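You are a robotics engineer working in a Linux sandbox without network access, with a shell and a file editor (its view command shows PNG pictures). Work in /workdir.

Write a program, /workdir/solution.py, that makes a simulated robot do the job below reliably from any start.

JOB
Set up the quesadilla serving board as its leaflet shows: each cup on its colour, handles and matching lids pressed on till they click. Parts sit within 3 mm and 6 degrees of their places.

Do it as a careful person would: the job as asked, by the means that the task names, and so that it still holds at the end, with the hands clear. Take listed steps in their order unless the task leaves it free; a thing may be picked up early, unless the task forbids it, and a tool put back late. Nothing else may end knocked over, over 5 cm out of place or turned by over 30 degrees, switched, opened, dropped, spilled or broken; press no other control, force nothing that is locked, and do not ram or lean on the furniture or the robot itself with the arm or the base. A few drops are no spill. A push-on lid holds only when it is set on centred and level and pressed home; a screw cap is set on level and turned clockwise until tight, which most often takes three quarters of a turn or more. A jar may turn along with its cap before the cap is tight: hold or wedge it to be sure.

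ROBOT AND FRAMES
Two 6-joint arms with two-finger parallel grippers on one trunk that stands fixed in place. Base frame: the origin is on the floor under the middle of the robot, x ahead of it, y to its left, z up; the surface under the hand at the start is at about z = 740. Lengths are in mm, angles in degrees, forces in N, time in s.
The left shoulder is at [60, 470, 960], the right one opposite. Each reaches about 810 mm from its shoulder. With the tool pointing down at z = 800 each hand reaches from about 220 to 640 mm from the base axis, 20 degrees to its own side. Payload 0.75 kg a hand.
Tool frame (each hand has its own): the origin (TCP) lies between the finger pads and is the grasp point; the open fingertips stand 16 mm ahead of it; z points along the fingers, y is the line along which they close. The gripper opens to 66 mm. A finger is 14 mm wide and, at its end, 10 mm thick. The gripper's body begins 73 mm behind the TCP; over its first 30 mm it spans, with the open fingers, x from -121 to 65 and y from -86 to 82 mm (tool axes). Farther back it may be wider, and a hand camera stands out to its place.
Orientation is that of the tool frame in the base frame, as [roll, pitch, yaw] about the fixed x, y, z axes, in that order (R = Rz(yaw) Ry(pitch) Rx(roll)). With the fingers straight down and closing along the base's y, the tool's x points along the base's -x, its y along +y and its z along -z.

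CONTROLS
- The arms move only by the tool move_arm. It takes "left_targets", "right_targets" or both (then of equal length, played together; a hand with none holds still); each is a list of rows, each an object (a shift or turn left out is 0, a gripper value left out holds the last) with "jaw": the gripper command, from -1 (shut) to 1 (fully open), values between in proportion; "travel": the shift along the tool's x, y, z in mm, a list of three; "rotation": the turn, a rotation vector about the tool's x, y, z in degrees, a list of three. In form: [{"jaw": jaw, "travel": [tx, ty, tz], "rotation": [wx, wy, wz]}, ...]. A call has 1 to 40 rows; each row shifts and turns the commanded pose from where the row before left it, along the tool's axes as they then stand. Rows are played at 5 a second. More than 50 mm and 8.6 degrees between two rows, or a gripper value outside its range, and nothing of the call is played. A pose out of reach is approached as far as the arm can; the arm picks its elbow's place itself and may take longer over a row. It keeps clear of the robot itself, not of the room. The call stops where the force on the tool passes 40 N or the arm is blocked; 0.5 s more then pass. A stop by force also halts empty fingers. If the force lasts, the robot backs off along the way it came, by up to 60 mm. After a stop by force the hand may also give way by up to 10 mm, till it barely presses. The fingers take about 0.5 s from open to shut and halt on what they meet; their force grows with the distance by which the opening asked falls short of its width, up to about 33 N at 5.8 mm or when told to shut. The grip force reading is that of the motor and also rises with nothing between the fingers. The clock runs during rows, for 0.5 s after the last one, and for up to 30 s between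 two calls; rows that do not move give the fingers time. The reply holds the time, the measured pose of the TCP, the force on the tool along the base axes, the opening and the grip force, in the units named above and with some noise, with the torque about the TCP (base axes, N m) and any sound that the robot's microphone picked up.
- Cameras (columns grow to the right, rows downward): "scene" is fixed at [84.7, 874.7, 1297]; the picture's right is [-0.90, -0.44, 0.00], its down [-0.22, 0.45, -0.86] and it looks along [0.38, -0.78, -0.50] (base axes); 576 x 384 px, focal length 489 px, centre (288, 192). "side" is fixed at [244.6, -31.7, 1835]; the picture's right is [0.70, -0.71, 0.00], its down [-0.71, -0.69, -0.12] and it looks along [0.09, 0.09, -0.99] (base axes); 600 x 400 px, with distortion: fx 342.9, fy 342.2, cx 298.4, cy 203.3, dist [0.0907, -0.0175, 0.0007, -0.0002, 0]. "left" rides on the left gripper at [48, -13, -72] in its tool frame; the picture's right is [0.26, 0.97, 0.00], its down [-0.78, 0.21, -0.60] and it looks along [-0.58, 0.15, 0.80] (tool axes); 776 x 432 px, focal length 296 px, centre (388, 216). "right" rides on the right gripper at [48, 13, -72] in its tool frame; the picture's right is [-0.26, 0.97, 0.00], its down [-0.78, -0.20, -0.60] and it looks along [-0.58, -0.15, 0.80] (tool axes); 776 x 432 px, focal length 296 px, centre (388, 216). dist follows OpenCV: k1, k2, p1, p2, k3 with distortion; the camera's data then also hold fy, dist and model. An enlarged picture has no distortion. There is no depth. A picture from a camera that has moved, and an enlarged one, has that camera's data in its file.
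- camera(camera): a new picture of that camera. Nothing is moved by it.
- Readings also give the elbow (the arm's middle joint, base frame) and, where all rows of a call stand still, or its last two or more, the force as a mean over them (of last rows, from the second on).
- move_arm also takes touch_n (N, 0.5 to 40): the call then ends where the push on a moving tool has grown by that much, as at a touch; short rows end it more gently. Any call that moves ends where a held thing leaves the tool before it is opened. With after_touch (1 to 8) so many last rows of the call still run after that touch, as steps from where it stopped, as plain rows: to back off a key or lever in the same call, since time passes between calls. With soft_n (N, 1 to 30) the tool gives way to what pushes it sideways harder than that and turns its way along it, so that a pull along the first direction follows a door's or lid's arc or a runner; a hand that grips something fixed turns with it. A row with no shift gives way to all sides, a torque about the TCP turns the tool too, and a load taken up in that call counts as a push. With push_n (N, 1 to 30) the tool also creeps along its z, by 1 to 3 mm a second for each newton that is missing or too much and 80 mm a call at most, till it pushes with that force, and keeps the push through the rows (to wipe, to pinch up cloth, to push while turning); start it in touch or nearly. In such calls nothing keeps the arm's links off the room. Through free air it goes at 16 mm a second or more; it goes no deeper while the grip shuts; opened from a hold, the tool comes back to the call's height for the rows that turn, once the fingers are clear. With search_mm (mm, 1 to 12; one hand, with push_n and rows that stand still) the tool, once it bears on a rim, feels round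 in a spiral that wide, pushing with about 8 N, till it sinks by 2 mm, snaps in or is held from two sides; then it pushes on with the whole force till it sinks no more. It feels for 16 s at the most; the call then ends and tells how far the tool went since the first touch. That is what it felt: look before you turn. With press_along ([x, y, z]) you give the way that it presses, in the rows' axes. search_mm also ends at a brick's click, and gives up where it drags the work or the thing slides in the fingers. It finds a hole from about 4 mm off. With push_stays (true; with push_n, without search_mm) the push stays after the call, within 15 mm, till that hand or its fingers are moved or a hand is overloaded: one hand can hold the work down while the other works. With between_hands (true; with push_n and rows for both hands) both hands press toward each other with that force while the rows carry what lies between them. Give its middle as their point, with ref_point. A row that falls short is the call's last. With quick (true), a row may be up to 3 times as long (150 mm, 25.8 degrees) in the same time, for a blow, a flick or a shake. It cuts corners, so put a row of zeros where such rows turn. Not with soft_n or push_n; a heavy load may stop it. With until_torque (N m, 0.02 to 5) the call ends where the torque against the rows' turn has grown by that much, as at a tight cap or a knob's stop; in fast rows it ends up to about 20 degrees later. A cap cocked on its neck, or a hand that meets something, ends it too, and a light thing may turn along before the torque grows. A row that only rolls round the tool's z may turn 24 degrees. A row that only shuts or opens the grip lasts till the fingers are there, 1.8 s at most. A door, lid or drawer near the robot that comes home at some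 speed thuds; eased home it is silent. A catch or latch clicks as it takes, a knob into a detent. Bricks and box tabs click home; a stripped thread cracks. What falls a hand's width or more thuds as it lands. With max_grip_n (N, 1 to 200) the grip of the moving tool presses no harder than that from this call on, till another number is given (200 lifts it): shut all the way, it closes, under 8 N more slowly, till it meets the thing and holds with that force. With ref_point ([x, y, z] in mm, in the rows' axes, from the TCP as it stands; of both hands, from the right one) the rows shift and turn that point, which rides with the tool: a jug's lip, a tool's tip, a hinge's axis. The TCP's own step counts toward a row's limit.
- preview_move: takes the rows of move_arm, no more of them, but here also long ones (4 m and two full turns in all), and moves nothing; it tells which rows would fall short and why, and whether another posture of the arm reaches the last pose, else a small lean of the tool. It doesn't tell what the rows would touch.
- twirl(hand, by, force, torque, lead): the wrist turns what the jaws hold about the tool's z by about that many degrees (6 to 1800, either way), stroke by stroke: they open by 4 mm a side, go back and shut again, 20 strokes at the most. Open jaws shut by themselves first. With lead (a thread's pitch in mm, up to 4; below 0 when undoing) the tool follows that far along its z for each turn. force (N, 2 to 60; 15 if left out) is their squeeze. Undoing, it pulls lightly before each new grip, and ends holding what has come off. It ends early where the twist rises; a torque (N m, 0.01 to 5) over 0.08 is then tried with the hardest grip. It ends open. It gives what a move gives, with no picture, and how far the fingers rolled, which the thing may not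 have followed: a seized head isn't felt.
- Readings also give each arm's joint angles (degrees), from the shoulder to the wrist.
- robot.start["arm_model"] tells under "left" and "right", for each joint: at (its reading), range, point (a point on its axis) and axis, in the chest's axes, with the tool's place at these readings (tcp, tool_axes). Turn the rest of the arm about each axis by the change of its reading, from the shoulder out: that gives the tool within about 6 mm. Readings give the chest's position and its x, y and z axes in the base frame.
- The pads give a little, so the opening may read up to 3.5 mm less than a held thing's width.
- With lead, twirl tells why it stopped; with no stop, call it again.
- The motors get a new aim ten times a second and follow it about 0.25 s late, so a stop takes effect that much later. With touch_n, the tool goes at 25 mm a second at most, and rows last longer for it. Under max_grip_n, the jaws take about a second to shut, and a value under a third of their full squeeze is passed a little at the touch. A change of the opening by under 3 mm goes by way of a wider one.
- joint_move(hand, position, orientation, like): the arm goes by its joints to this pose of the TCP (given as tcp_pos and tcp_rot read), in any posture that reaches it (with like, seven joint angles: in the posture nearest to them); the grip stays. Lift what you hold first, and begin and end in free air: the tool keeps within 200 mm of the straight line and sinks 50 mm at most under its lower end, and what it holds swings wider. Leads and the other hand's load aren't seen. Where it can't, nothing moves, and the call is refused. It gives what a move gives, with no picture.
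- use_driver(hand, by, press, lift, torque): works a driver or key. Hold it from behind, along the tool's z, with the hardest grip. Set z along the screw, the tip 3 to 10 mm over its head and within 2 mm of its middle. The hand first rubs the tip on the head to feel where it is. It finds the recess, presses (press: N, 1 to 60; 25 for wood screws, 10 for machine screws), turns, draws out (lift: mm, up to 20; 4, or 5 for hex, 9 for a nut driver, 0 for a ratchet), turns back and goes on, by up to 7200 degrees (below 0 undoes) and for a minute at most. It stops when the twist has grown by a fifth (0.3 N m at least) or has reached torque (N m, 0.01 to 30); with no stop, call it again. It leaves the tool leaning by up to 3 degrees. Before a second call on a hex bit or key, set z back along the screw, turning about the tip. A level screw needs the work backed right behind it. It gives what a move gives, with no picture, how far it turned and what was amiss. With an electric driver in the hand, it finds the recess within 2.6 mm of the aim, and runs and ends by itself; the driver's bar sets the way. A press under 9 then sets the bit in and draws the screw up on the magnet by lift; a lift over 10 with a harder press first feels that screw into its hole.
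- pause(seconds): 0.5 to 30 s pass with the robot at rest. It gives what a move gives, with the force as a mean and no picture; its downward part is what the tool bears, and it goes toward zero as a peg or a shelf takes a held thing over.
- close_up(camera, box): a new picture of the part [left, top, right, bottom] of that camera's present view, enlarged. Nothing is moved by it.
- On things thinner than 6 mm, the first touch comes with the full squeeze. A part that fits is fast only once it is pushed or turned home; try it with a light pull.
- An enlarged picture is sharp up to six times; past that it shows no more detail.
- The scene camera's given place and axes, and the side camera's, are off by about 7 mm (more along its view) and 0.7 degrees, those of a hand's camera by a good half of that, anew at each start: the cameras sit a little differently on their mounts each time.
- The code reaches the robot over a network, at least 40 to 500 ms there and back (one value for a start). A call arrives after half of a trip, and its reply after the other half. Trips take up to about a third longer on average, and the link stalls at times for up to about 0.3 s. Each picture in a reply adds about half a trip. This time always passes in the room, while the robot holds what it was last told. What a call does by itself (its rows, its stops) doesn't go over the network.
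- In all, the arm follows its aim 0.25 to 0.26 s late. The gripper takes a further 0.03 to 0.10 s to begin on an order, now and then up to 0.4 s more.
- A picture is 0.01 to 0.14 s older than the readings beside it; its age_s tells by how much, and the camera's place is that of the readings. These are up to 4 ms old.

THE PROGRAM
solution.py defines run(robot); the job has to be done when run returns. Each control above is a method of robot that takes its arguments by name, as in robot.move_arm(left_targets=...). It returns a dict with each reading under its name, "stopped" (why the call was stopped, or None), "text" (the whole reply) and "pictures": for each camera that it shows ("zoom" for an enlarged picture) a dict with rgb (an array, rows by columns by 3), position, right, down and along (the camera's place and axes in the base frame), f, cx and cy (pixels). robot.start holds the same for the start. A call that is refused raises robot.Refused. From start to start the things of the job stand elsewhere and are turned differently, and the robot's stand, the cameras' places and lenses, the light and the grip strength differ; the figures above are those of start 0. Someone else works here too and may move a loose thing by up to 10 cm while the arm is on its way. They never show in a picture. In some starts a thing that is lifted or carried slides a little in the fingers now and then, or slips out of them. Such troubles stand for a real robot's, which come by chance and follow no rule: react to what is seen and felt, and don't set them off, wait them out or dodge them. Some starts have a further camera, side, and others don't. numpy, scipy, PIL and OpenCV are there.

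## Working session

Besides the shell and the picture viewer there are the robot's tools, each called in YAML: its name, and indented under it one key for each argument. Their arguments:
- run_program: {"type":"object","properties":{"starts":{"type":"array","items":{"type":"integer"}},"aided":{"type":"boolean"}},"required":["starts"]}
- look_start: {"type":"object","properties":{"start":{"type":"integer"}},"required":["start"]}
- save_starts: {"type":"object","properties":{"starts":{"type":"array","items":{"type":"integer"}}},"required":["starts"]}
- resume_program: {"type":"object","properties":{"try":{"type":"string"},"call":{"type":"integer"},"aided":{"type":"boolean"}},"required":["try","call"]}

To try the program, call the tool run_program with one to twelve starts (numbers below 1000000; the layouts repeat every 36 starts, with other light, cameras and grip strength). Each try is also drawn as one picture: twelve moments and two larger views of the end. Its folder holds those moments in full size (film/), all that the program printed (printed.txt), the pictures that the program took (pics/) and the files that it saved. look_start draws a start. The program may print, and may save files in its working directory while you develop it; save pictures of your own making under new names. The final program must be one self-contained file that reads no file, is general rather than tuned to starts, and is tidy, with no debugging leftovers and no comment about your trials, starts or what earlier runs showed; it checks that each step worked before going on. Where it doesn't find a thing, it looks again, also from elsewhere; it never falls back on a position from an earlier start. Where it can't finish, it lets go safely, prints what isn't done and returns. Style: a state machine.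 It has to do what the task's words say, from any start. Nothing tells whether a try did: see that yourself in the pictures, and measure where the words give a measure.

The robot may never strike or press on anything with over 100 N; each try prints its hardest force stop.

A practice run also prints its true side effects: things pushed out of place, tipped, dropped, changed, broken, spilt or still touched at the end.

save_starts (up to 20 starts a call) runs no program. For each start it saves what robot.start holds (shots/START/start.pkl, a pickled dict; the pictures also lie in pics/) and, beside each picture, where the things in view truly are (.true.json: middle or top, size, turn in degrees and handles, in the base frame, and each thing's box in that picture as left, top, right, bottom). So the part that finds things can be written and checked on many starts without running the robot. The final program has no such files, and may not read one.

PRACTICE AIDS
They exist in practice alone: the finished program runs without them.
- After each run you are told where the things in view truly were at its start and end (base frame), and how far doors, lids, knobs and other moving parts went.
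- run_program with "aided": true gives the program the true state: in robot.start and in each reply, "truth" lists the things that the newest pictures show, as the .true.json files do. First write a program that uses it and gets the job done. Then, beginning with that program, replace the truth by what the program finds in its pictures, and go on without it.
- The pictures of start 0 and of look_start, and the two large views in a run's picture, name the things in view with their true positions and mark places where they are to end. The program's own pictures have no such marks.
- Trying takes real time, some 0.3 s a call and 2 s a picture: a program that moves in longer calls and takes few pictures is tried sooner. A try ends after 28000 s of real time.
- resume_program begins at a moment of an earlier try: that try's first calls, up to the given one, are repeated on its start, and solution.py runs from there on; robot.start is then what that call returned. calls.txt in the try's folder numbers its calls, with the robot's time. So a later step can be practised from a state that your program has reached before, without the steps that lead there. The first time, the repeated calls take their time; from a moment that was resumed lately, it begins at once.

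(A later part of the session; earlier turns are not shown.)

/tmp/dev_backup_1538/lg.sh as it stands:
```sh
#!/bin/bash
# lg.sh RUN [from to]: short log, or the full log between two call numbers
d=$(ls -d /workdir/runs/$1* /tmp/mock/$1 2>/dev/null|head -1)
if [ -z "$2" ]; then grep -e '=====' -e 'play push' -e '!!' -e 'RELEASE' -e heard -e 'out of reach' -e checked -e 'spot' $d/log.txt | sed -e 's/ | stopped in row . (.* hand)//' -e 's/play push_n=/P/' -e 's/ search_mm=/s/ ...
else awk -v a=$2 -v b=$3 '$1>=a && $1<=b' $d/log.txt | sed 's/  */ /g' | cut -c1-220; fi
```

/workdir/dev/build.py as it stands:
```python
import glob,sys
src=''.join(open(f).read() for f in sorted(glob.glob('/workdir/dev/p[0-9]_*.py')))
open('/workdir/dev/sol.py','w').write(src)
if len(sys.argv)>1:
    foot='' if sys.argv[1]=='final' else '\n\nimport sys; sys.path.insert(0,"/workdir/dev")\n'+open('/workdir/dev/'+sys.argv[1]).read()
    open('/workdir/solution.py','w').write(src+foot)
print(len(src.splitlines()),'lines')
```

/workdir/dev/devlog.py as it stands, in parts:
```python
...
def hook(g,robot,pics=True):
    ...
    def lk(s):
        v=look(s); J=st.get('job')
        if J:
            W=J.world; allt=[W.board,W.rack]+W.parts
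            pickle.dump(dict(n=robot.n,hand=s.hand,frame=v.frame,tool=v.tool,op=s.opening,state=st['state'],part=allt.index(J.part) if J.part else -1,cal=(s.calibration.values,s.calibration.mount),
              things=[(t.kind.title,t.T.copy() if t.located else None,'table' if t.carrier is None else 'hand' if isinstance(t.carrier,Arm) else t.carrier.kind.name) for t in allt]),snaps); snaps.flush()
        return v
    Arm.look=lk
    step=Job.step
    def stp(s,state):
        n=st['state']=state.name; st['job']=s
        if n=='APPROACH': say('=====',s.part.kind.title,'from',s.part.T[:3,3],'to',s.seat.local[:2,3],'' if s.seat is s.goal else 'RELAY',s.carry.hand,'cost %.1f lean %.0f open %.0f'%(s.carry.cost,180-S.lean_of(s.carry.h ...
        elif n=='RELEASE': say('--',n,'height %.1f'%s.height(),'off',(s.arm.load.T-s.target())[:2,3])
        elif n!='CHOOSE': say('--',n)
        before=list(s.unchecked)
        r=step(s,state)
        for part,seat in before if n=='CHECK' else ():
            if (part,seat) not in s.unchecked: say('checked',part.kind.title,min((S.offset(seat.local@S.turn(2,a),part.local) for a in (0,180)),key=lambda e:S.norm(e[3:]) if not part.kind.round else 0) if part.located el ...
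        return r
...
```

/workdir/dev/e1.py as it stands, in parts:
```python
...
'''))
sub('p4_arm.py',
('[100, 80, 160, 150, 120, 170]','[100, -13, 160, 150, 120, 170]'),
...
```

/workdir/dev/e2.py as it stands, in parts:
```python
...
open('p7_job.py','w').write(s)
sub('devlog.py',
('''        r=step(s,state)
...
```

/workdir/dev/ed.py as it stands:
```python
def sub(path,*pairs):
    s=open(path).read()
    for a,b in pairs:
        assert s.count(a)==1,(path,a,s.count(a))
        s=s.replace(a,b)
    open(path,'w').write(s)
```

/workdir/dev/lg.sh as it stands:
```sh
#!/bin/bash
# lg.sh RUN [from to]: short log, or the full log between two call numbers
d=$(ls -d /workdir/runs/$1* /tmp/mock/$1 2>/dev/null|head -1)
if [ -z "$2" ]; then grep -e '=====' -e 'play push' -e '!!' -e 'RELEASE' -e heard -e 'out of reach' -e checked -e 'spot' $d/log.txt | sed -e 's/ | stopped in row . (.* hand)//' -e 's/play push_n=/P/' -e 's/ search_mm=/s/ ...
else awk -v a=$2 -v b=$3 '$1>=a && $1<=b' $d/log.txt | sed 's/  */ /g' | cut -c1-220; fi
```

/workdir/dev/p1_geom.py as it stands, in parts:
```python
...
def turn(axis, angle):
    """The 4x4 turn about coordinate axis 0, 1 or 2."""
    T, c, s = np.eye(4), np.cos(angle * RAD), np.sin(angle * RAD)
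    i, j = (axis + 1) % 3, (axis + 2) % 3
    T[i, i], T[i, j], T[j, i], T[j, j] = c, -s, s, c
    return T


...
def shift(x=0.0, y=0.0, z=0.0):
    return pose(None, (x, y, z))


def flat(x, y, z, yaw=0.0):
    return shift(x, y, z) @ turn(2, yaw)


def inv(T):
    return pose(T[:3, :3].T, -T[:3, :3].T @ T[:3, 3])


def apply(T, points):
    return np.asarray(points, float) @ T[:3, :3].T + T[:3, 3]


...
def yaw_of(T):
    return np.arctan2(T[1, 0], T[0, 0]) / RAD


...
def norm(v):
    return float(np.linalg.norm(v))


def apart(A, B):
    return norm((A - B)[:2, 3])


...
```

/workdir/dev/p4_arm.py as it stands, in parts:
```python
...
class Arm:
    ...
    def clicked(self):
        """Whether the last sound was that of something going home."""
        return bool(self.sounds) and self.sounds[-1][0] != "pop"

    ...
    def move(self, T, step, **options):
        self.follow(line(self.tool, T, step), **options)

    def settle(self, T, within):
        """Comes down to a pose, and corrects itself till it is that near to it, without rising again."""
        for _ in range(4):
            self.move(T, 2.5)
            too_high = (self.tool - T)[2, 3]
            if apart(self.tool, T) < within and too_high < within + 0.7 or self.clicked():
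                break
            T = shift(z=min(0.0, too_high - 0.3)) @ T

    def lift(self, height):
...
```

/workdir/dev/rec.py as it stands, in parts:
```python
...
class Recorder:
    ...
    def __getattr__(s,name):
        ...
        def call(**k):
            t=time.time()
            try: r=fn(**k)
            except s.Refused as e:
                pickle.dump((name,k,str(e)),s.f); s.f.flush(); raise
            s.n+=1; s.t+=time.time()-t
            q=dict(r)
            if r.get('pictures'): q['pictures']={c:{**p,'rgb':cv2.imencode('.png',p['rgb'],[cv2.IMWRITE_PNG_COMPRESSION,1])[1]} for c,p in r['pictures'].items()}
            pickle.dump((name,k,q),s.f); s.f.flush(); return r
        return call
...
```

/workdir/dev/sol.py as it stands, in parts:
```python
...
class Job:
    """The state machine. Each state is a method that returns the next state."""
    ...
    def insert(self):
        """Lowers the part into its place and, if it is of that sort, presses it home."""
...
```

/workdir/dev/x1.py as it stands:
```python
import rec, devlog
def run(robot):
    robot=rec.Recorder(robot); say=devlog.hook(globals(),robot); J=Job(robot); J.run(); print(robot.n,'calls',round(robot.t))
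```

```bash
cd /workdir/dev; cat > /tmp/e.py <<'EOF'
import sys; sys.path.insert(0,'/workdir/dev')
from ed import sub
sub('p4_arm.py',
('''        for _ in range(4):
            self.move(T, 2.5)
            too_high = (self.tool - T)[2, 3]
            if apart(self.tool, T) < within and too_high < within + 0.7 or self.clicked():
                break
            T = shift(z=min(0.0, too_high - 0.3)) @ T
''','''        sunk = 0.0
        for _ in range(4):
            self.move(shift(z=sunk) @ T, 2.5)
            too_high = (self.tool - T)[2, 3]
            if apart(self.tool, T) < within and too_high < within + 0.7 or too_high < -4 or self.clicked():
                break
            self.trim[2] += 0.4 * max(0.0, sunk - too_high)
            sunk = min(sunk, too_high)
'''))
sub('rec.py',("            q=dict(r)\n","            q=dict(r)\n            if r.get('pictures') and r.get('truth'): s.truth=r['truth']\n"),
("s.t=0\n","s.t=0; s.truth=None\n"))
sub('devlog.py',("'ok' if seat.part else 'NOT OK' if seat is s.goal else '-')","'ok' if seat.part else 'NOT OK' if seat is s.goal else '-',true_offset(seat))"),
("    step=Job.step\n","""    known={}
    def true_offset(seat):
        T=getattr(robot,'truth',None); T=T['things'] if isinstance(T,dict) else T or []
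        for t in T:
            if t['name']=='serving board': known['B']=S.flat(*t['centre'][:2],764,t['yaw'])
        if 'B' not in known or not seat.located: return ''
        B=known['B']; B=B if abs((S.yaw_of(B)-S.yaw_of(seat.carrier.T)+180)%360-180)<90 else B@S.turn(2,180)
        B=S.flat(*B[:3,3],S.yaw_of(B)); P=B@seat.local@S.shift(z=seat.kind.height/2)
        c=[t for t in T if seat.kind.name in t['name'] and S.norm(np.array(t['centre'])-P[:3,3])<25]
        return 'TRUE %s yaw %.0f tilt %s'%(S.apply(S.inv(P),c[0]['centre']),(c[0]['yaw']-S.yaw_of(B)+90)%180-90,c[0]['tilt']) if c else ''
    step=Job.step
"""),
("cal=(s.calibration.values","truth=getattr(robot,'truth',None),cal=(s.calibration.values"))
EOF
python /tmp/e.py; python build.py x1.py; (OMP_NUM_THREADS=1 python mock.py 1 > /tmp/m1.txt 2>&1 &) ; OMP_NUM_THREADS=1 python mock.py 7; sleep 30; cat /tmp/m1.txt
```

```text
1751 lines
start 7 {} ['red lid 1.8', 'white lid 1.2'] 700 calls 73s
459 INSERT: the spoon does not go down into its place
503 INSERT: the spoon does not go down into its place
522 INSERT: the spoon does not go down into its place
541 INSERT: the spoon does not go down into its place
560 INSERT: the spoon does not go down into its place
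579 INSERT: the spoon does not go down into its place
598 INSERT: the spoon does not go down into its place
617 INSERT: the spoon does not go down into its place
636 INSERT: the spoon does not go down into its place
639 Not done: a spoon is not in its place.
639 Not done: a spoon is not in its place.
639 Not done: a quesadilla is not in its place.
639 Not done: a quesadilla is not in its place.
639 Not done: a quesadilla is not in its place.
639 Not done: a quesadilla is not in its place.
start 1 {} ['spoon 52.3', 'spoon 23.2', 'quesadilla 213.8', 'quesadilla 228.3', 'quesadilla 239.9', 'quesadilla 254.2'] 650 calls 67s
```

```bash
cd /workdir/dev; bash lg.sh 1_0 | awk '$1>=425' | head -40; bash lg.sh 1_0 440 462; bash lg.sh 7_0 | grep -A6 "lid from"
```

```text
431 P14s3.0 [ 454.9 -124.3 809.8] op 15.0 F [0 0 0] heard: snap
431 -- RELEASE height 0.0 off [0.3 0.0]
436 checked green lid [ 0.6 -1.5 0.1 0.0 0.0 120.0] ok 
436 ===== spoon from [300.8 144.4 744.1] to [105.0 63.0] right cost 2.6 lean 32 open 21
456 P3 [ 462.1 -174.7 821.5] op 6.3 F [0 0 0] 
457 P7s3.0 [ 461.1 -175.1 821.5] op 6.3 F [0 0 0] 
459 !! INSERT: the spoon does not go down into its place
473 P3 [ 458.9 -175.1 807.5] op 6.3 F [0 0 0] 
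473 -- RELEASE height -0.2 off [-0.1 0.3]
482 checked spoon [ 0.0 -0.0 0.1 0.1 0.1 0.0] ok 
482 ===== spoon from [294.7 194.3 744.0] to [105.0 0.0] right cost 5.8 lean 48 open 21
500 P3 [ 391.6 -185.7 816.4] op 6.3 F [0 0 0] 
501 P7s3.0 [ 388.6 -186.7 816.3] op 6.3 F [0 0 0] 
503 !! INSERT: the spoon does not go down into its place
519 P3 [ 398.3 -174.1 816.5] op 6.3 F [0 0 0] 
520 P7s3.5 [ 397.1 -174.7 816.4] op 6.3 F [0 0 0] 
522 !! INSERT: the spoon does not go down into its place
538 P3 [ 398.9 -173.4 816.5] op 6.3 F [0 0 0] 
539 P7s4.0 [ 396.5 -174.8 816.5] op 6.3 F [0 0 0] 
541 !! INSERT: the spoon does not go down into its place
557 P3 [ 402.2 -170.5 816.6] op 6.3 F [0 0 0] 
558 P7s4.5 [ 401.3 -171.0 816.6] op 6.3 F [0 0 0] 
560 !! INSERT: the spoon does not go down into its place
576 P3 [ 396.9 -173.4 816.6] op 6.3 F [0 0 0] 
577 P7s5.0 [ 393.9 -174.9 816.6] op 6.3 F [0 0 0] 
579 !! INSERT: the spoon does not go down into its place
595 P3 [ 394.4 -174.6 816.5] op 6.3 F [0 0 0] 
596 P7s5.0 [ 392.5 -176.2 816.5] op 6.3 F [0 0 0] 
598 !! INSERT: the spoon does not go down into its place
614 P3 [ 392.6 -173.7 816.5] op 6.3 F [0 0 0] 
615 P7s5.0 [ 388.6 -176.2 816.5] op 6.3 F [0 0 0] 
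617 !! INSERT: the spoon does not go down into its place
633 P3 [ 394.0 -173.2 816.5] op 6.3 F [0 0 0] 
634 P7s5.0 [ 392.8 -173.5 816.5] op 6.3 F [0 0 0] 
636 !! INSERT: the spoon does not go down into its place
639 !! Not done: a spoon is not in its place.
639 !! Not done: a spoon is not in its place.
639 !! Not done: a quesadilla is not in its place.
639 !! Not done: a quesadilla is not in its place.
639 !! Not done: a quesadilla is not in its place.
440 fit 155 rack sup 0.91 seen 373 share 0.85 d [-0.3 0.1 0.0 0.0 0.0 0.0] at [374.2 204.1 740.0]
441 move r 3 [302.3 133.3 828.6] err [-0.6 -1.1 -2.4] 0.2 Fz 0 op 66.0 
442 fit 156 rack sup 0.91 seen 363 share 0.87 d [ 0.0 -0.1 0.0 0.0 -0.0 -0.0] at [374.1 204.1 740.0]
442 -- GRASP
443 move r 3 [301.6 138.5 818.2] err [ 0.1 -0.2 -3.4] 0.2 Fz 0 op 21.0 
444 move r 2 [301.1 142.7 804.4] err [ 0.3 -1.4 -0.8] 0.4 Fz 0 op 21.0 
445 move r 2 [301.1 142.7 799.4] err [1.0 0.5 2.1] 0.1 Fz 0 op 21.0 
446 play max_grip_n=200 [301.5 143.1 801.5] op 6.3 grip 0 F [0 0 0] 
447 move r 3 [301.5 143.1 809.5] err [-0.2 1.1 6.7] 0.5 Fz 0 op 6.3 
448 move r 5 [301.5 143.1 846.5] err [-1.0 0.8 2.9] 0.3 Fz 0 op 6.3 
448 -- ALIGN
449 move r 16 [ 459.2 -176.7 894.1] err [1.7 0.2 3.0] 0.4 Fz 0 op 6.3 
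450 fit 157 spoon sup 0.73 seen 57 share 0.50 d [-0.2 -0.1 -0.1 -0.3 0.6 0.0] at [ 461.1 -174.6 839.5]
450 fit 158 spoon sup 0.69 seen 57 share 0.50 d [ 3.3 -0.6 4.3 -0.6 1.2 0.0] at [ 460.8 -178.1 843.9]
450 fit 159 board sup 0.76 seen 332 share 0.58 d [-0.2 0.3 0.2 0.0 0.0 -0.0] at [389.3 -74.6 764.2]
451 move r 9 [ 459.2 -176.2 832.8] err [-1.8 -0.7 0.3] 0.0 Fz 0 op 6.3 
452 fit 160 spoon sup 0.77 seen 58 share 0.51 d [ 0.3 -0.1 -0.2 -0.2 0.2 0.0] at [ 457.4 -176.0 775.3]
452 fit 161 spoon sup 0.76 seen 56 share 0.49 d [ 2.3 -0.5 2.5 -0.4 0.5 0.0] at [ 457.2 -178.0 778.0]
452 fit 162 board sup 0.64 seen 216 share 0.41 d [ 0.2 -0.0 0.1 0.1 0.0 0.0] at [389.3 -74.7 764.1]
453 move r 2 [ 459.3 -175.8 827.9] err [-1.1 0.6 0.3] 0.2 Fz 0 op 6.3 
453 -- INSERT
454 move r 2 [ 459.3 -175.8 824.9] err [ 0.6 -0.1 0.3] 0.2 Fz 0 op 6.3 
455 move r 5 [ 459.3 -175.8 818.4] err [1.5 0.2 3.1] 0.5 Fz 0 op 6.3 
456 play push_n=3 [ 462.1 -174.7 821.5] op 6.3 grip 0 F [0 0 0] 
457 play push_n=7 search_mm=3.0 [ 461.1 -175.1 821.5] op 6.3 grip 0 F [0 0 0] 
458 play touch_n=0.5 [ 459.4 -175.9 812.6] op 6.3 grip 0 F [0 0 0] 
459 fit 163 spoon sup 0.69 seen 45 share 0.39 d [-0.1 -0.2 0.3 -0.3 0.3 0.0] at [ 459.4 -174.9 755.1]
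459 fit 164 spoon sup 0.73 seen 46 share 0.41 d [-1.1 -0.2 8.6 -0.3 5.4 0.0] at [ 459.3 -174.0 763.4]
459 fit 165 board sup 0.58 seen 133 share 0.27 d [ 0.2 -0.1 0.0 0.0 -0.0 0.0] at [389.2 -74.9 764.0]
459 !! INSERT: the spoon does not go down into its place
459 -- RECOVER
461 move r 3 [ 459.4 -175.9 820.6] err [-0.1 0.1 -1.8] 0.2 Fz 0 op 6.3 
462 move r 5 [ 459.4 -175.9 852.6] err [-1.1 -0.3 -2.7] 0.4 Fz 0 op 6.3 
462 -- ALIGN
345 ===== red lid from [ 423.0 -294.0 738.9] to [ 54.0 -63.0] right cost 0.9 lean 16 open 34
368 P14s3.0 [326.4 70.2 816.6] op 15.0 F [0 0 0] 
369 play touch_n=0.5 [325.1 68.6 811.6] op 15.0 F [0 0 0] heard: snap
369 -- RELEASE height -0.7 off [-0.5 -0.6]
374 checked red lid [ 0.2 -2.2 0.4 -0.0 0.0 -165.0] ok 
374 ===== green lid from [ 303.7 -249.7 739.0] to [54.0 63.0] right cost 3.6 lean 32 open 34
396 P14s3.0 [451.2 76.3 812.1] op 15.0 F [0 0 0] heard: snap
396 -- RELEASE height -0.3 off [0.5 0.6]
401 checked green lid [-1.1 -1.2 -0.1 0.0 -0.0 15.0] ok 
401 ===== white lid from [ 586.7 -279.3 739.2] to [54.0 0.0] right cost 1.6 lean 24 open 34
423 P14s3.0 [389.9 73.6 812.1] op 15.0 F [0 0 0] heard: snap
423 -- RELEASE height -0.2 off [-0.1 -0.2]
428 checked white lid [-2.7 1.1 0.3 -0.0 0.0 90.0] ok 
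428 ===== spoon from [327.1 342.3 744.3] to [105.0 63.0] left cost 1.1 lean 16 open 21
455 P3 [457.5 25.8 803.7] op 6.6 F [0 0 0] 
455 -- RELEASE height 0.5 off [-0.3 0.6]
```

```bash
cd /workdir/dev; bash lg.sh 1_0 484 541; bash lg.sh 7_0 360 374
```

```text
484 fit 175 rack sup 0.91 seen 221 share 0.55 d [-0.1 -0.0 0.1 0.0 0.0 -0.0] at [374.1 204.2 740.1]
485 move r 3 [296.8 176.7 824.6] err [-0.6 0.3 0.7] 0.2 Fz 0 op 66.0 
486 fit 176 rack sup 0.89 seen 206 share 0.53 d [ 0.1 -0.0 0.1 0.0 -0.0 -0.0] at [374.1 204.1 740.1]
486 -- GRASP
487 move r 3 [295.9 184.0 815.9] err [-0.7 -0.8 -0.9] 0.2 Fz 0 op 21.0 
488 move r 3 [295.2 189.9 803.6] err [-0.1 0.2 2.5] 0.2 Fz 0 op 21.0 
489 move r 3 [295.2 189.9 798.6] err [-0.4 -0.5 -2.2] 0.2 Fz 0 op 21.0 
490 play max_grip_n=200 [294.8 189.5 796.6] op 6.3 grip 0 F [0 0 0] 
491 move r 3 [294.8 189.5 804.6] err [0.6 0.3 0.3] 0.2 Fz 0 op 6.3 
492 move r 5 [294.8 189.5 841.6] err [ 0.2 -0.8 0.2] 0.1 Fz 0 op 6.3 
492 -- ALIGN
493 move r 17 [ 396.7 -184.5 894.9] err [ 0.2 -0.8 0.2] 0.2 Fz 0 op 6.3 
494 fit 177 spoon sup 0.51 seen 50 share 0.42 d [-0.1 0.1 -0.0 0.1 0.0 -0.0] at [ 396.9 -180.2 842.8]
494 fit 178 spoon sup 0.52 seen 57 share 0.49 d [ 1.9 -0.3 1.9 -0.4 9.8 0.1] at [ 396.6 -182.2 844.7]
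494 fit 179 board sup 0.76 seen 299 share 0.54 d [-0.3 0.2 0.3 0.0 0.1 -0.1] at [389.3 -74.5 764.3]
495 move r 9 [ 396.8 -184.3 827.4] err [ 1.7 -0.3 0.2] 0.3 Fz 0 op 6.3 
496 fit 180 spoon sup 0.59 seen 39 share 0.33 d [-0.1 0.0 -0.3 -0.0 0.1 0.0] at [ 398.4 -179.5 775.0]
496 fit 181 spoon sup 0.68 seen 43 share 0.38 d [-4.3 -0.0 2.0 -0.3 13.8 0.1] at [ 398.0 -175.4 777.3]
496 fit 182 board sup 0.63 seen 233 share 0.52 d [ 0.1 -0.1 0.2 0.0 0.0 0.1] at [389.2 -74.6 764.2]
497 move r 2 [ 396.9 -184.4 822.6] err [-0.2 0.1 0.8] 0.4 Fz 0 op 6.3 
497 -- INSERT
498 move r 2 [ 396.9 -184.4 819.6] err [-0.1 -0.0 1.3] 0.5 Fz 0 op 6.3 
499 move r 6 [ 396.9 -184.4 813.1] err [-3.5 -0.3 3.2] 0.6 Fz 0 op 6.3 
500 play push_n=3 [ 391.6 -185.7 816.4] op 6.3 grip 0 F [0 0 0] 
501 play push_n=7 search_mm=3.0 [ 388.6 -186.7 816.3] op 6.3 grip 0 F [0 0 0] 
502 play touch_n=0.5 [ 383.8 -188.8 816.5] op 6.3 grip 0 F [0 0 0] 
503 fit 183 spoon sup 0.39 seen 23 share 0.20 d [-0.0 0.0 -0.3 0.0 0.0 0.0] at [ 381.1 -184.3 763.7]
503 fit 184 spoon sup 0.69 seen 28 share 0.25 d [-7.4 -0.1 5.8 -0.4 18.7 0.1] at [ 380.6 -176.9 769.7]
503 fit 185 board sup 0.63 seen 180 share 0.43 d [ 0.0 -0.0 0.2 0.0 0.0 0.0] at [389.2 -74.6 764.2]
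503 !! INSERT: the spoon does not go down into its place
503 -- RECOVER
505 move r 3 [ 383.7 -188.8 824.5] err [-2.4 -2.1 -3.5] 0.8 Fz 0 op 6.3 
506 move r 5 [ 383.7 -188.8 856.5] err [ 1.0 0.5 -1.9] 0.4 Fz 0 op 6.3 
506 -- ALIGN
507 move r 2 [ 384.7 -188.3 896.0] err [ 1.2 1.4 -0.6] 0.3 Fz 0 op 6.3 
509 move r 7 [ 396.2 -176.2 891.1] err [-1.6 -1.0 -1.0] 0.3 Fz 0 op 6.3 
510 fit 186 spoon sup 0.64 seen 51 share 0.45 d [ 0.8 0.4 0.5 0.1 -0.4 0.1] at [ 395.5 -181.2 842.4]
510 fit 187 spoon sup 0.60 seen 55 share 0.48 d [ 4.6 -0.1 1.3 -0.1 -2.4 0.0] at [ 395.3 -185.1 843.3]
510 fit 188 board sup 0.71 seen 262 share 0.47 d [-0.1 0.0 0.3 0.0 0.0 -0.1] at [389.3 -74.6 764.3]
511 move r 9 [ 395.8 -175.7 823.0] err [2.5 1.4 2.3] 0.3 Fz 0 op 6.3 
512 fit 189 spoon sup 0.57 seen 51 share 0.45 d [ 0.7 0.2 0.3 -0.0 -0.2 0.0] at [ 399.0 -178.5 777.9]
512 fit 190 spoon sup 0.52 seen 58 share 0.50 d [ 5.6 -0.3 3.9 -0.2 -1.7 -0.0] at [ 398.8 -183.3 781.4]
512 fit 191 board sup 0.66 seen 218 share 0.40 d [-0.0 -0.0 0.1 0.1 0.0 0.1] at [389.3 -74.5 764.1]
513 move r 3 [ 396.0 -175.2 817.6] err [1.0 0.6 0.9] 0.4 Fz 0 op 6.3 
513 -- INSERT
514 move r 2 [ 396.0 -175.2 814.6] err [-0.7 -1.0 1.9] 0.2 Fz 0 op 6.3 
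515 move r 1 [ 396.0 -175.2 814.6] err [ 0.0 -0.9 1.9] 0.3 Fz 0 op 6.3 
516 move r 1 [ 396.0 -175.2 814.6] err [ 1.6 -0.3 1.9] 0.5 Fz 0 op 6.3 
517 move r 2 [ 396.0 -175.2 814.6] err [2.0 0.8 1.9] 0.5 Fz 0 op 6.3 
518 move r 6 [ 396.0 -175.2 808.1] err [4.2 2.1 8.5] 1.0 Fz 0 op 6.3 
519 play push_n=3 [ 398.3 -174.1 816.5] op 6.3 grip 0 F [0 0 0] 
520 play push_n=7 search_mm=3.5 [ 397.1 -174.7 816.4] op 6.3 grip 0 F [0 0 0] 
521 play touch_n=0.5 [ 396.8 -175.1 816.4] op 6.3 grip 0 F [0 0 0] 
522 fit 192 spoon sup 0.65 seen 48 share 0.42 d [ 0.6 0.2 0.5 -0.0 -0.2 0.1] at [ 397.2 -180.1 769.4]
522 fit 193 spoon sup 0.56 seen 54 share 0.48 d [ 3.8 -0.3 3.8 -0.2 -0.4 -0.0] at [ 396.9 -183.3 772.8]
522 fit 194 board sup 0.68 seen 173 share 0.33 d [ 0.0 -0.0 0.1 0.1 0.0 0.0] at [389.2 -74.6 764.1]
522 !! INSERT: the spoon does not go down into its place
522 -- RECOVER
524 move r 3 [ 397.6 -174.8 824.9] err [-0.0 -1.1 -1.8] 0.4 Fz 0 op 6.3 
525 move r 5 [ 397.6 -174.8 856.9] err [ 0.0 1.1 -1.3] 0.2 Fz 0 op 6.3 
525 -- ALIGN
526 move r 2 [ 397.6 -173.7 895.1] err [-0.4 1.4 -2.3] 0.4 Fz 0 op 6.3 
528 move r 4 [ 396.0 -174.8 889.9] err [ 1.0 -1.2 -0.8] 0.3 Fz 0 op 6.3 
529 fit 195 spoon sup 0.63 seen 51 share 0.45 d [ 0.6 0.2 0.1 -0.0 -0.2 0.1] at [ 397.4 -181.1 842.0]
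529 fit 196 spoon sup 0.55 seen 57 share 0.50 d [ 3.0 -0.2 1.8 -0.1 -0.8 0.0] at [ 397.3 -183.5 843.8]
529 fit 197 board sup 0.70 seen 262 share 0.47 d [-0.1 0.0 0.2 0.0 0.0 -0.1] at [389.3 -74.5 764.2]
530 move r 9 [ 396.0 -174.4 822.3] err [-1.2 0.9 0.2] 0.1 Fz 0 op 6.3 
531 fit 198 spoon sup 0.57 seen 52 share 0.46 d [ 0.4 0.1 0.3 -0.0 -0.1 0.0] at [ 395.1 -178.7 775.6]
531 fit 199 spoon sup 0.55 seen 55 share 0.48 d [ 2.7 -0.3 2.9 -0.2 -0.2 -0.0] at [ 395.0 -181.1 778.3]
531 fit 200 board sup 0.65 seen 212 share 0.39 d [ 0.1 -0.0 0.1 0.1 0.0 0.1] at [389.2 -74.6 764.1]
532 move r 2 [ 396.1 -174.1 816.9] err [-1.0 -1.4 -0.4] 0.3 Fz 0 op 6.3 
532 -- INSERT
533 move r 2 [ 396.1 -174.1 813.9] err [-0.1 -1.3 2.6] 0.3 Fz 0 op 6.3 
534 move r 2 [ 396.1 -174.1 813.9] err [-0.1 -0.1 2.6] 0.3 Fz 0 op 6.3 
535 move r 2 [ 396.1 -174.1 813.9] err [0.9 0.3 2.7] 0.3 Fz 0 op 6.3 
536 move r 2 [ 396.1 -174.1 813.9] err [1.4 0.3 2.7] 0.2 Fz 0 op 6.3 
537 move r 7 [ 396.1 -174.1 807.4] err [1.2 0.6 9.2] 0.2 Fz 0 op 6.3 
538 play push_n=3 [ 398.9 -173.4 816.5] op 6.3 grip 0 F [0 0 0] 
539 play push_n=7 search_mm=4.0 [ 396.5 -174.8 816.5] op 6.3 grip 0 F [0 0 0] 
540 play touch_n=0.5 [ 394.3 -176.1 816.4] op 6.3 grip 0 F [0 0 0] 
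541 fit 201 spoon sup 0.63 seen 49 share 0.43 d [ 0.1 0.1 0.4 -0.0 0.0 0.0] at [ 394.4 -181.9 770.1]
541 fit 202 spoon sup 0.56 seen 52 share 0.45 d [ 1.7 -0.3 4.9 -0.2 1.4 -0.0] at [ 394.2 -183.4 774.6]
541 fit 203 board sup 0.71 seen 164 share 0.31 d [-0.0 0.1 0.1 0.1 0.0 0.0] at [389.3 -74.6 764.1]
541 !! INSERT: the spoon does not go down into its place
541 -- RECOVER
360 move r 5 [ 423.5 -295.3 813.1] err [5.5 3.5 0.9] 0.2 Fz 0 op 15.0 
360 -- ALIGN
361 move r 23 [327.1 71.9 865.3] err [5.7 4.7 1.5] 0.1 Fz 0 op 15.0 
362 fit 115 red lid sup 0.77 seen 66 share 0.65 d [-0.0 0.2 0.1 0.4 0.1 0.0] at [332.1 75.6 838.4]
362 fit 116 red lid sup 0.74 seen 68 share 0.66 d [-0.7 1.0 -0.1 5.3 4.9 0.0] at [331.5 74.7 838.2]
362 fit 117 board sup 0.87 seen 218 share 0.38 d [-0.1 -0.1 0.0 0.0 0.0 0.1] at [387.9 127.6 764.0]
362 fit 118 red cup sup 0.97 seen 64 share 0.49 d [-0.1 -0.1 0.0 0.0 0.0 0.0] at [326.5 70.9 754.8]
363 move r 5 [326.9 71.7 827.9] err [1.6 2.9 0.9] 0.3 Fz 0 op 15.0 
364 fit 119 red lid sup 0.63 seen 66 share 0.65 d [ 0.5 -0.5 0.0 1.4 1.1 -0.0] at [328.6 74.4 800.3]
364 fit 120 red lid sup 0.74 seen 68 share 0.66 d [-0.5 0.6 -0.3 5.4 5.0 -0.0] at [327.8 73.1 800.0]
364 fit 121 board sup 0.88 seen 191 share 0.34 d [-0.0 0.1 0.0 0.0 0.0 -0.0] at [388.0 127.7 764.0]
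364 fit 122 red cup sup 0.85 seen 51 share 0.40 d [0.0 0.0 0.0 0.0 0.0 0.0] at [326.5 71.0 754.8]
365 move r 12 [325.6 69.2 823.2] err [1.3 1.3 3.6] 0.6 Fz 0 op 15.0 
365 -- INSERT
366 move r 3 [325.6 69.2 820.2] err [ 0.4 -0.0 0.5] 0.2 Fz 0 op 15.0 
367 move r 5 [325.6 69.2 813.7] err [0.8 1.0 2.8] 0.5 Fz 0 op 15.0 
368 play push_n=14 search_mm=3.0 [326.4 70.2 816.6] op 15.0 grip 0 F [0 0 0] 
369 play touch_n=0.5 [325.1 68.6 811.6] op 15.0 grip 0 F [0 0 0] heard: snap
369 -- RELEASE height -0.7 off [-0.5 -0.6]
370 play max_grip_n=200.0 [325.1 68.6 811.6] op 26.8 grip 0 F [0 0 0] 
371 move r 3 [325.1 68.6 819.6] err [-0.1 -0.2 -0.0] 0.1 Fz 0 op 26.8 
372 move r 4 [325.1 68.6 843.6] err [-1.2 -0.7 -1.9] 0.2 Fz 0 op 26.8 
373 move r 3 [315.9 50.8 877.4] err [0.3 1.5 3.0] 0.3 Fz 0 op 66.0 
373 -- CHECK
374 fit 123 board sup 0.79 seen 497 share 0.87 d [-0.1 -0.0 0.1 0.0 0.0 0.0] at [388.0 127.8 764.1]
374 fit 124 red lid sup 0.56 seen 101 share 1.00 d [-0.7 0.9 0.4 0.0 0.0 0.0] at [325.9 70.1 784.0]
374 checked red lid [ 0.2 -2.2 0.4 -0.0 0.0 -165.0] ok 
374 ===== green lid from [ 303.7 -249.7 739.0] to [54.0 63.0] right cost 3.6 lean 32 open 34
```

```bash
cd /workdir/runs; for r in 017_start5 018_start1 018_start9; do echo "#### $r"; awk '/=====/{c=($0~/ spoon /)} c&&(/=====|fit [0-9]* spoon|push_n|!!|checked|RELEASE/)' $r/log.txt | sed -e 's/  */ /g' -e 's/ at \[.*//' -e 's/share [0-9.]* //' -e 's/ grip [0-9.]*//' -e 's/fit [0-9]* spoon//' -e 's/| stopped.*hand)//' | cut -c1-120; done
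```

```text
#### 017_start5
405 ===== spoon from [337.8 401.4 744.7] to [105.0 63.0] left cost 2.3 lean 32 open 21
423  sup 0.65 seen 43 d [-0.1 -0.6 1.0 -1.2 0.4 0.3]
423  sup 0.65 seen 42 d [ 0.6 0.1 4.0 -0.1 0.0 -0.1]
425  sup 0.47 seen 39 d [-0.3 -0.5 0.5 -0.5 0.5 0.8]
425  sup 0.60 seen 47 d [-14.3 -0.4 5.2 0.1 12.7 0.3]
432 play push_n=3 [462.6 -14.5 817.2] op 6.6 F [-7.4 8.6 5.1] 
433 play push_n=7 search_mm=3.0 [464.5 -17.5 811.5] op 6.6 F [-4.6 4.1 -0.8] the left went: [1.6, -2.9, -5.8] : sank
433 !! INSERT: the spoon does not go down into its place
440  sup 0.35 seen 45 d [ 0.2 0.1 -0.4 0.4 -0.6 0.1]
440  sup 0.54 seen 54 d [-1.3 -0.2 2.4 0.3 -4.8 0.9]
442  sup 0.50 seen 55 d [-0.1 -0.5 0.1 0.3 0.1 1.0]
442  sup 0.53 seen 53 d [-0.3 -0.4 0.6 0.4 0.4 1.0]
449 play push_n=3 [460.4 -9.3 808.9] op 6.8 F [-5.7 -1.7 5.5] 
450 play push_n=7 search_mm=3.5 [460.5 -12.3 803.2] op 6.8 F [-0.1 -1.2 -0.4] the left went: [0.3, -3.1, -5.7] | heard: 
450 !! INSERT: the spoon does not go down into its place
457  sup 0.31 seen 60 d [-1.7 -0.5 1.8 -1.4 2.3 -0.6]
457  sup 0.39 seen 59 d [ 7.2 0.6 -12.1 1.0 -14.1 -0.2]
459  sup 0.40 seen 61 d [-1.6 -1.1 2.1 -1.9 2.3 -0.4]
459  sup 0.27 seen 50 d [ 8.3 0.4 -12.1 0.8 -14.2 -0.1]
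466 play push_n=3 [462.5 -7.8 802.5] op 6.8 F [-2.2 1.7 5.3] 
467 play push_n=7 search_mm=4.0 [463.6 -8.0 797.2] op 6.8 F [0.0 0.5 2.1] the left went: [0.8, -0.1, -5.1] : sank
467 -- RELEASE height 3.0 off [ 2.0 -1.3]
476  sup 0.34 seen 133 d [-0.0 -0.1 -0.2 3.1 -2.7 -0.5]
476 !! A spoon has not stayed where it was put.
476 checked spoon LOST NOT OK
533 ===== spoon from [346.8 300.4 744.6] to [105.0 63.0] left cost 2.4 lean 24 open 21
547  sup 0.70 seen 29 d [ 0.0 -0.2 -0.4 0.3 0.7 0.3]
547  sup 0.68 seen 30 d [-5.6 -0.3 -1.3 -0.0 5.3 0.3]
549  sup 0.72 seen 30 d [-0.2 -0.2 -0.3 0.2 0.2 0.3]
549  sup 0.72 seen 30 d [-3.4 -0.3 -1.1 -0.0 2.8 0.4]
553 play push_n=3 [461.8 -19.1 800.0] op 6.7 F [-0.2 1.3 8.1] 
553 -- RELEASE height -2.9 off [ 0.1 -0.8]
562  sup 0.63 seen 122 d [-0.2 0.4 0.3 0.5 0.7 -0.7]
562 checked spoon [-0.2 0.4 0.3 0.5 0.7 -0.7] ok
562 ===== spoon from [343.2 351.7 744.6] to [105.0 0.0] left cost 1.1 lean 16 open 21
574  sup 0.60 seen 60 d [ 0.1 0.0 0.5 -0.2 -0.4 -0.2]
574  sup 0.66 seen 61 d [-1.3 -0.3 4.2 -0.2 -0.4 -0.2]
576  sup 0.67 seen 57 d [ 0.4 -0.1 0.2 -0.3 -0.5 -0.2]
576  sup 0.82 seen 56 d [ 0.3 0.1 0.3 0.0 2.7 -0.0]
583 play push_n=3 [399.7 -25.6 804.5] op 6.8 F [ 0.7 -0.5 8.6] 
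583 -- RELEASE height -0.8 off [ 0.3 -2.1]
592  sup 0.62 seen 142 d [ 0.0 0.1 -0.2 0.8 -0.0 -1.1]
592 checked spoon [ 0.0 0.1 -0.2 0.8 -0.0 -1.1] ok
#### 018_start1
457 ===== spoon from [296.8 147.4 743.2] to [105.0 63.0] right cost 2.6 lean 32 open 21
471  sup 0.70 seen 101 d [ 0.4 -0.5 -0.2 -0.5 -0.4 0.2]
471  sup 0.72 seen 104 d [ 1.3 -0.5 -1.0 -0.7 -3.3 0.1]
473  sup 0.69 seen 101 d [-1.7 -0.3 -0.9 -0.4 0.9 0.1]
473  sup 0.70 seen 100 d [-1.7 -0.3 -1.2 -0.5 -0.7 0.1]
477 play push_n=3 [ 460.1 -172.4 803.0] op 6.3 F [ 0.0 -1.7 9.2] 
477 -- RELEASE height -4.2 off [1.4 0.5]
486  sup 0.71 seen 137 d [-0.1 -0.3 -0.1 -0.2 -1.0 -0.4]
486 checked spoon [-0.1 -0.3 -0.1 -0.2 -1.0 -0.4] ok
486 ===== spoon from [288.0 196.9 745.0] to [105.0 0.0] right cost 5.8 lean 48 open 21
498  sup 0.67 seen 91 d [ 0.0 -0.3 0.0 -0.4 0.1 -0.1]
498  sup 0.72 seen 90 d [-1.1 -0.2 0.7 -0.3 2.5 -0.1]
500  sup 0.78 seen 76 d [ 0.2 -0.3 0.1 -0.4 0.1 -0.1]
500  sup 0.81 seen 75 d [ 0.5 -0.3 0.5 -0.3 1.3 -0.1]
504 play push_n=3 [ 395.4 -181.2 814.4] op 6.2 F [-0.1 -0.5 3.0] 
505 play push_n=7 search_mm=3.0 [ 394.4 -178.3 800.3] op 6.2 F [-0.4 1.9 5.3] the right went: [-1.0, 2.8, -1.7]
507  sup 0.52 seen 34 d [-0.1 -0.2 0.4 -0.4 0.1 -0.1]
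507  sup 0.64 seen 32 d [-1.1 -0.2 2.7 -0.3 3.2 -0.1]
507 -- RELEASE height -1.5 off [-0.8 2.6]
516  sup 0.69 seen 114 d [-0.1 -0.2 -0.4 -0.8 -2.3 1.8]
516 checked spoon [-0.1 -0.2 -0.4 -0.8 -2.3 1.8] ok
516 ===== spoon from [281.1 245.8 745.0] to [105.0 -63.0] left cost 6.0 lean 40 open 21
531  sup 0.81 seen 70 d [ 1.0 -0.2 0.1 -0.6 -1.4 -0.4]
531  sup 0.83 seen 73 d [ 1.7 -0.0 -0.3 -0.1 -4.8 -0.2]
533  sup 0.82 seen 70 d [ 0.4 -0.2 -0.2 -0.7 -1.0 -0.4]
533  sup 0.83 seen 73 d [ 1.2 -0.1 -0.9 -0.2 -3.8 -0.2]
537 play push_n=3 [ 331.4 -180.1 804.1] op 6.5 F [-7.2 13.1 8.2] 
537 -- RELEASE height -1.5 off [-0.4 -1.2]
546  sup 0.69 seen 191 d [ 0.2 -0.7 -0.1 -0.7 -1.0 -1.3]
546 checked spoon [ 0.2 -0.7 -0.1 -0.7 -1.0 -1.3] ok
#### 018_start9
503 ===== spoon from [344.6 407.7 743.6] to [105.0 63.0] left cost 5.4 lean 40 open 21
520  sup 0.98 seen 57 d [ 0.4 -0.1 0.1 -0.2 -0.3 0.0]
520  sup 0.98 seen 57 d [ 0.6 -0.1 -0.1 -0.1 -0.9 0.0]
522  sup 0.87 seen 50 d [-0.1 -0.3 -0.2 -0.4 0.0 -0.0]
522  sup 0.90 seen 52 d [ 1.8 0.0 -0.9 -0.0 -2.3 -0.0]
528 play push_n=3 [487.1 -53.3 816.6] op 6.5 F [-3.2 2.5 3.4] 
529 play push_n=7 search_mm=3.0 [487.3 -54.6 803.5] op 6.4 F [ 5.6 -3.5 5.1] the left went: [0.4, -0.4, -12.2] : sank
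530  sup 0.87 seen 15 d [ 0.4 -0.2 0.0 -0.1 -0.1 -0.0]
530  sup 0.93 seen 15 d [ 2.6 0.1 0.9 0.0 -1.5 -0.0]
530 !! INSERT: the spoon does not go down into its place
537  sup 0.97 seen 60 d [-2.5 -0.4 -1.1 -0.3 1.7 -0.0]
537  sup 0.97 seen 60 d [-2.6 -0.4 -1.3 -0.3 1.7 -0.0]
539  sup 0.90 seen 60 d [ 0.0 -0.4 -0.3 -0.3 0.0 -0.1]
539  sup 0.90 seen 63 d [ 1.2 -0.2 -1.7 -0.1 -0.4 -0.0]
543 play push_n=3 [488.0 -51.4 819.4] op 6.1 F [-0.2 1.4 6.1] 
544 play push_n=7 search_mm=3.5 [487.2 -53.0 803.5] op 6.1 F [-2.7 2.6 3.2] the left went: [-0.6, -1.4, -16.0] : sank
545  sup 0.92 seen 6 d [-0.0 0.1 0.0 0.1 0.0 0.0]
545  sup 0.89 seen 5 d [-0.2 0.0 0.5 0.0 0.3 0.0]
545 -- RELEASE height -3.5 off [ 0.8 -4.0]
554  sup 0.64 seen 183 d [-0.1 0.4 -0.4 0.4 0.9 1.0]
554 checked spoon [-0.1 0.4 -0.4 0.4 0.9 1.0] ok
554 ===== spoon from [339.4 309.0 743.2] to [105.0 0.0] left cost 2.5 lean 32 open 21
566  sup 0.92 seen 58 d [ 0.9 -0.4 0.5 -0.4 -0.6 0.1]
566  sup 0.95 seen 55 d [-0.0 -0.6 2.0 -0.6 0.3 0.1]
568  sup 0.90 seen 58 d [ 0.4 -0.3 0.0 -0.2 0.0 0.0]
568  sup 0.90 seen 58 d [ 0.7 -0.2 -0.4 -0.2 0.9 0.0]
573 play push_n=3 [425.0 -54.8 804.6] op 6.3 F [-2.5 2.6 7.5] 
573 -- RELEASE height -1.6 off [ 0.7 -1.5]
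582  sup 0.68 seen 173 d [-0.2 0.6 -0.3 0.3 0.9 -0.4]
582 checked spoon [-0.2 0.6 -0.3 0.3 0.9 -0.4] ok
582 ===== spoon from [341.9 358.1 743.3] to [105.0 -63.0] left cost 1.2 lean 16 open 21
594  sup 0.74 seen 51 d [0.9 0.2 0.6 0.6 0.3 0.3]
594  sup 0.79 seen 46 d [-0.6 -0.1 3.6 -0.1 2.6 0.0]
596  sup 0.84 seen 50 d [-0.2 -0.0 0.1 0.3 0.8 0.2]
596  sup 0.87 seen 48 d [-0.5 -0.1 0.6 -0.1 2.1 0.0]
603 play push_n=3 [364.1 -57.6 822.1] op 6.4 F [ 2.5 -2.4 3.3] 
604 play push_n=7 search_mm=3.0 [360.7 -56.0 805.4] op 6.4 F [-3.5 4.8 -0.1] the left went: [-3.5, 2.5, -16.4] : sank
605  sup 0.80 seen 26 d [-0.4 0.4 0.0 0.3 0.3 0.0]
605  sup 0.92 seen 21 d [-2.8 0.1 2.6 0.1 4.1 0.0]
605 -- RELEASE height 1.3 off [ 1.1 -2.3]
614  sup 0.68 seen 150 d [-0.2 0.5 -0.1 0.4 0.6 1.5]
614 checked spoon [-0.2 0.5 -0.1 0.4 0.6 1.5] ok
```

```bash
cd /workdir/runs; ls -la */printed.txt; grep -n -i "slip\|left the\|lost\|drop" */printed.txt | cut -c1-200 | head; head -5 014_start0/calls.txt; find . -name 'rec.pkl' | xargs ls -la
```

```text
-rw-r--r-- 1 agent agent 3783 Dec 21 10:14 002_start4/printed.txt
-rw-r--r-- 1 agent agent 6049 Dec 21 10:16 003_start4/printed.txt
-rw-r--r-- 1 agent agent    0 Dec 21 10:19 004_start4/printed.txt
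-rw-r--r-- 1 agent agent    0 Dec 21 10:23 005_start14/printed.txt
-rw-r--r-- 1 agent agent    0 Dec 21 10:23 005_start4/printed.txt
-rw-r--r-- 1 agent agent    0 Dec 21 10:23 005_start6/printed.txt
-rw-r--r-- 1 agent agent 3017 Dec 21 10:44 006_start6/printed.txt
-rw-r--r-- 1 agent agent 4064 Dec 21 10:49 007_start4/printed.txt
-rw-r--r-- 1 agent agent  794 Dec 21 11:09 008_start0/printed.txt
-rw-r--r-- 1 agent agent  794 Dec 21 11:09 008_start13/printed.txt
-rw-r--r-- 1 agent agent  794 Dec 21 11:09 008_start9/printed.txt
-rw-r--r-- 1 agent agent 5421 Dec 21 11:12 009_start13/printed.txt
-rw-r--r-- 1 agent agent 3460 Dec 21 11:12 009_start9/printed.txt
-rw-r--r-- 1 agent agent   23 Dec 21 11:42 010_start9/printed.txt
-rw-r--r-- 1 agent agent    0 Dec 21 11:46 011_start9/printed.txt
-rw-r--r-- 1 agent agent   23 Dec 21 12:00 012_start9/printed.txt
-rw-r--r-- 1 agent agent  701 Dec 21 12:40 013_start9/printed.txt
-rw-r--r-- 1 agent agent    0 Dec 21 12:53 014_start0/printed.txt
-rw-r--r-- 1 agent agent  411 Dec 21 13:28 015_start2/printed.txt
-rw-r--r-- 1 agent agent  747 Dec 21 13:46 016_start15/printed.txt
-rw-r--r-- 1 agent agent  271 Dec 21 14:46 017_start5/printed.txt
-rw-r--r-- 1 agent agent  273 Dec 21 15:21 018_start1/printed.txt
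-rw-r--r-- 1 agent agent  187 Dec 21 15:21 018_start9/printed.txt
1 0.3 s close_up
2 1.1 s close_up
3 1.8 s close_up
4 2.7 s close_up
-rw-r--r-- 1 agent agent  3904258 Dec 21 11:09 ./008_start0/rec.pkl
-rw-r--r-- 1 agent agent  3906299 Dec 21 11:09 ./008_start13/rec.pkl
-rw-r--r-- 1 agent agent  3825847 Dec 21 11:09 ./008_start9/rec.pkl
-rw-r--r-- 1 agent agent 14821189 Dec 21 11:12 ./009_start13/rec.pkl
-rw-r--r-- 1 agent agent 13649951 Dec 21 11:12 ./009_start9/rec.pkl
-rw-r--r-- 1 agent agent 28851003 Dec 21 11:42 ./010_start9/rec.pkl
-rw-r--r-- 1 agent agent  3522522 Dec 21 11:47 ./011_start9/rec.pkl
-rw-r--r-- 1 agent agent 26382969 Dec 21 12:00 ./012_start9/rec.pkl
```

```bash
cd /workdir; ls; ls dev; ls runs | tail -30; wc -l dev/p*.py solution.py
```

```text
dev
pics
runs
shots
solution.py
start0
tools
__pycache__
a1.py
b1.py
b2.py
base.py
build.py
c1.py
c2.py
cmdlog.py
data.py
dbg.py
devlog.py
e1.py
e2.py
e3.py
ed.py
fitdim.py
j2.py
j3.py
j4.py
j5.py
joints.py
l1.py
lg.sh
mo.py
mock.py
old
p1_geom.py
p2_shapes.py
p3_seeing.py
p4_arm.py
p5_plan.py
p6_world.py
p7_job.py
q1.py
q2.py
q3.py
q4.py
q5.py
rec.py
replay.py
s1.py
s2.py
shapes_fit.py
snaps.py
sol.py
t4.py
tworld.py
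v0.py
x1.py
x2.py
002_start4
003_start4
004_start4
005_start14
005_start4
005_start6
006_start6
007_start4
008_start0
008_start13
008_start9
009_start13
009_start9
010_start9
011_start9
012_start9
013_start9
014_start0
015_start2
016_start15
017_start5
018_start1
018_start9
   452 dev/p1_geom.py
   151 dev/p2_shapes.py
   205 dev/p3_seeing.py
   232 dev/p4_arm.py
   122 dev/p5_plan.py
    84 dev/p6_world.py
   505 dev/p7_job.py
  1757 solution.py
  3508 total
```

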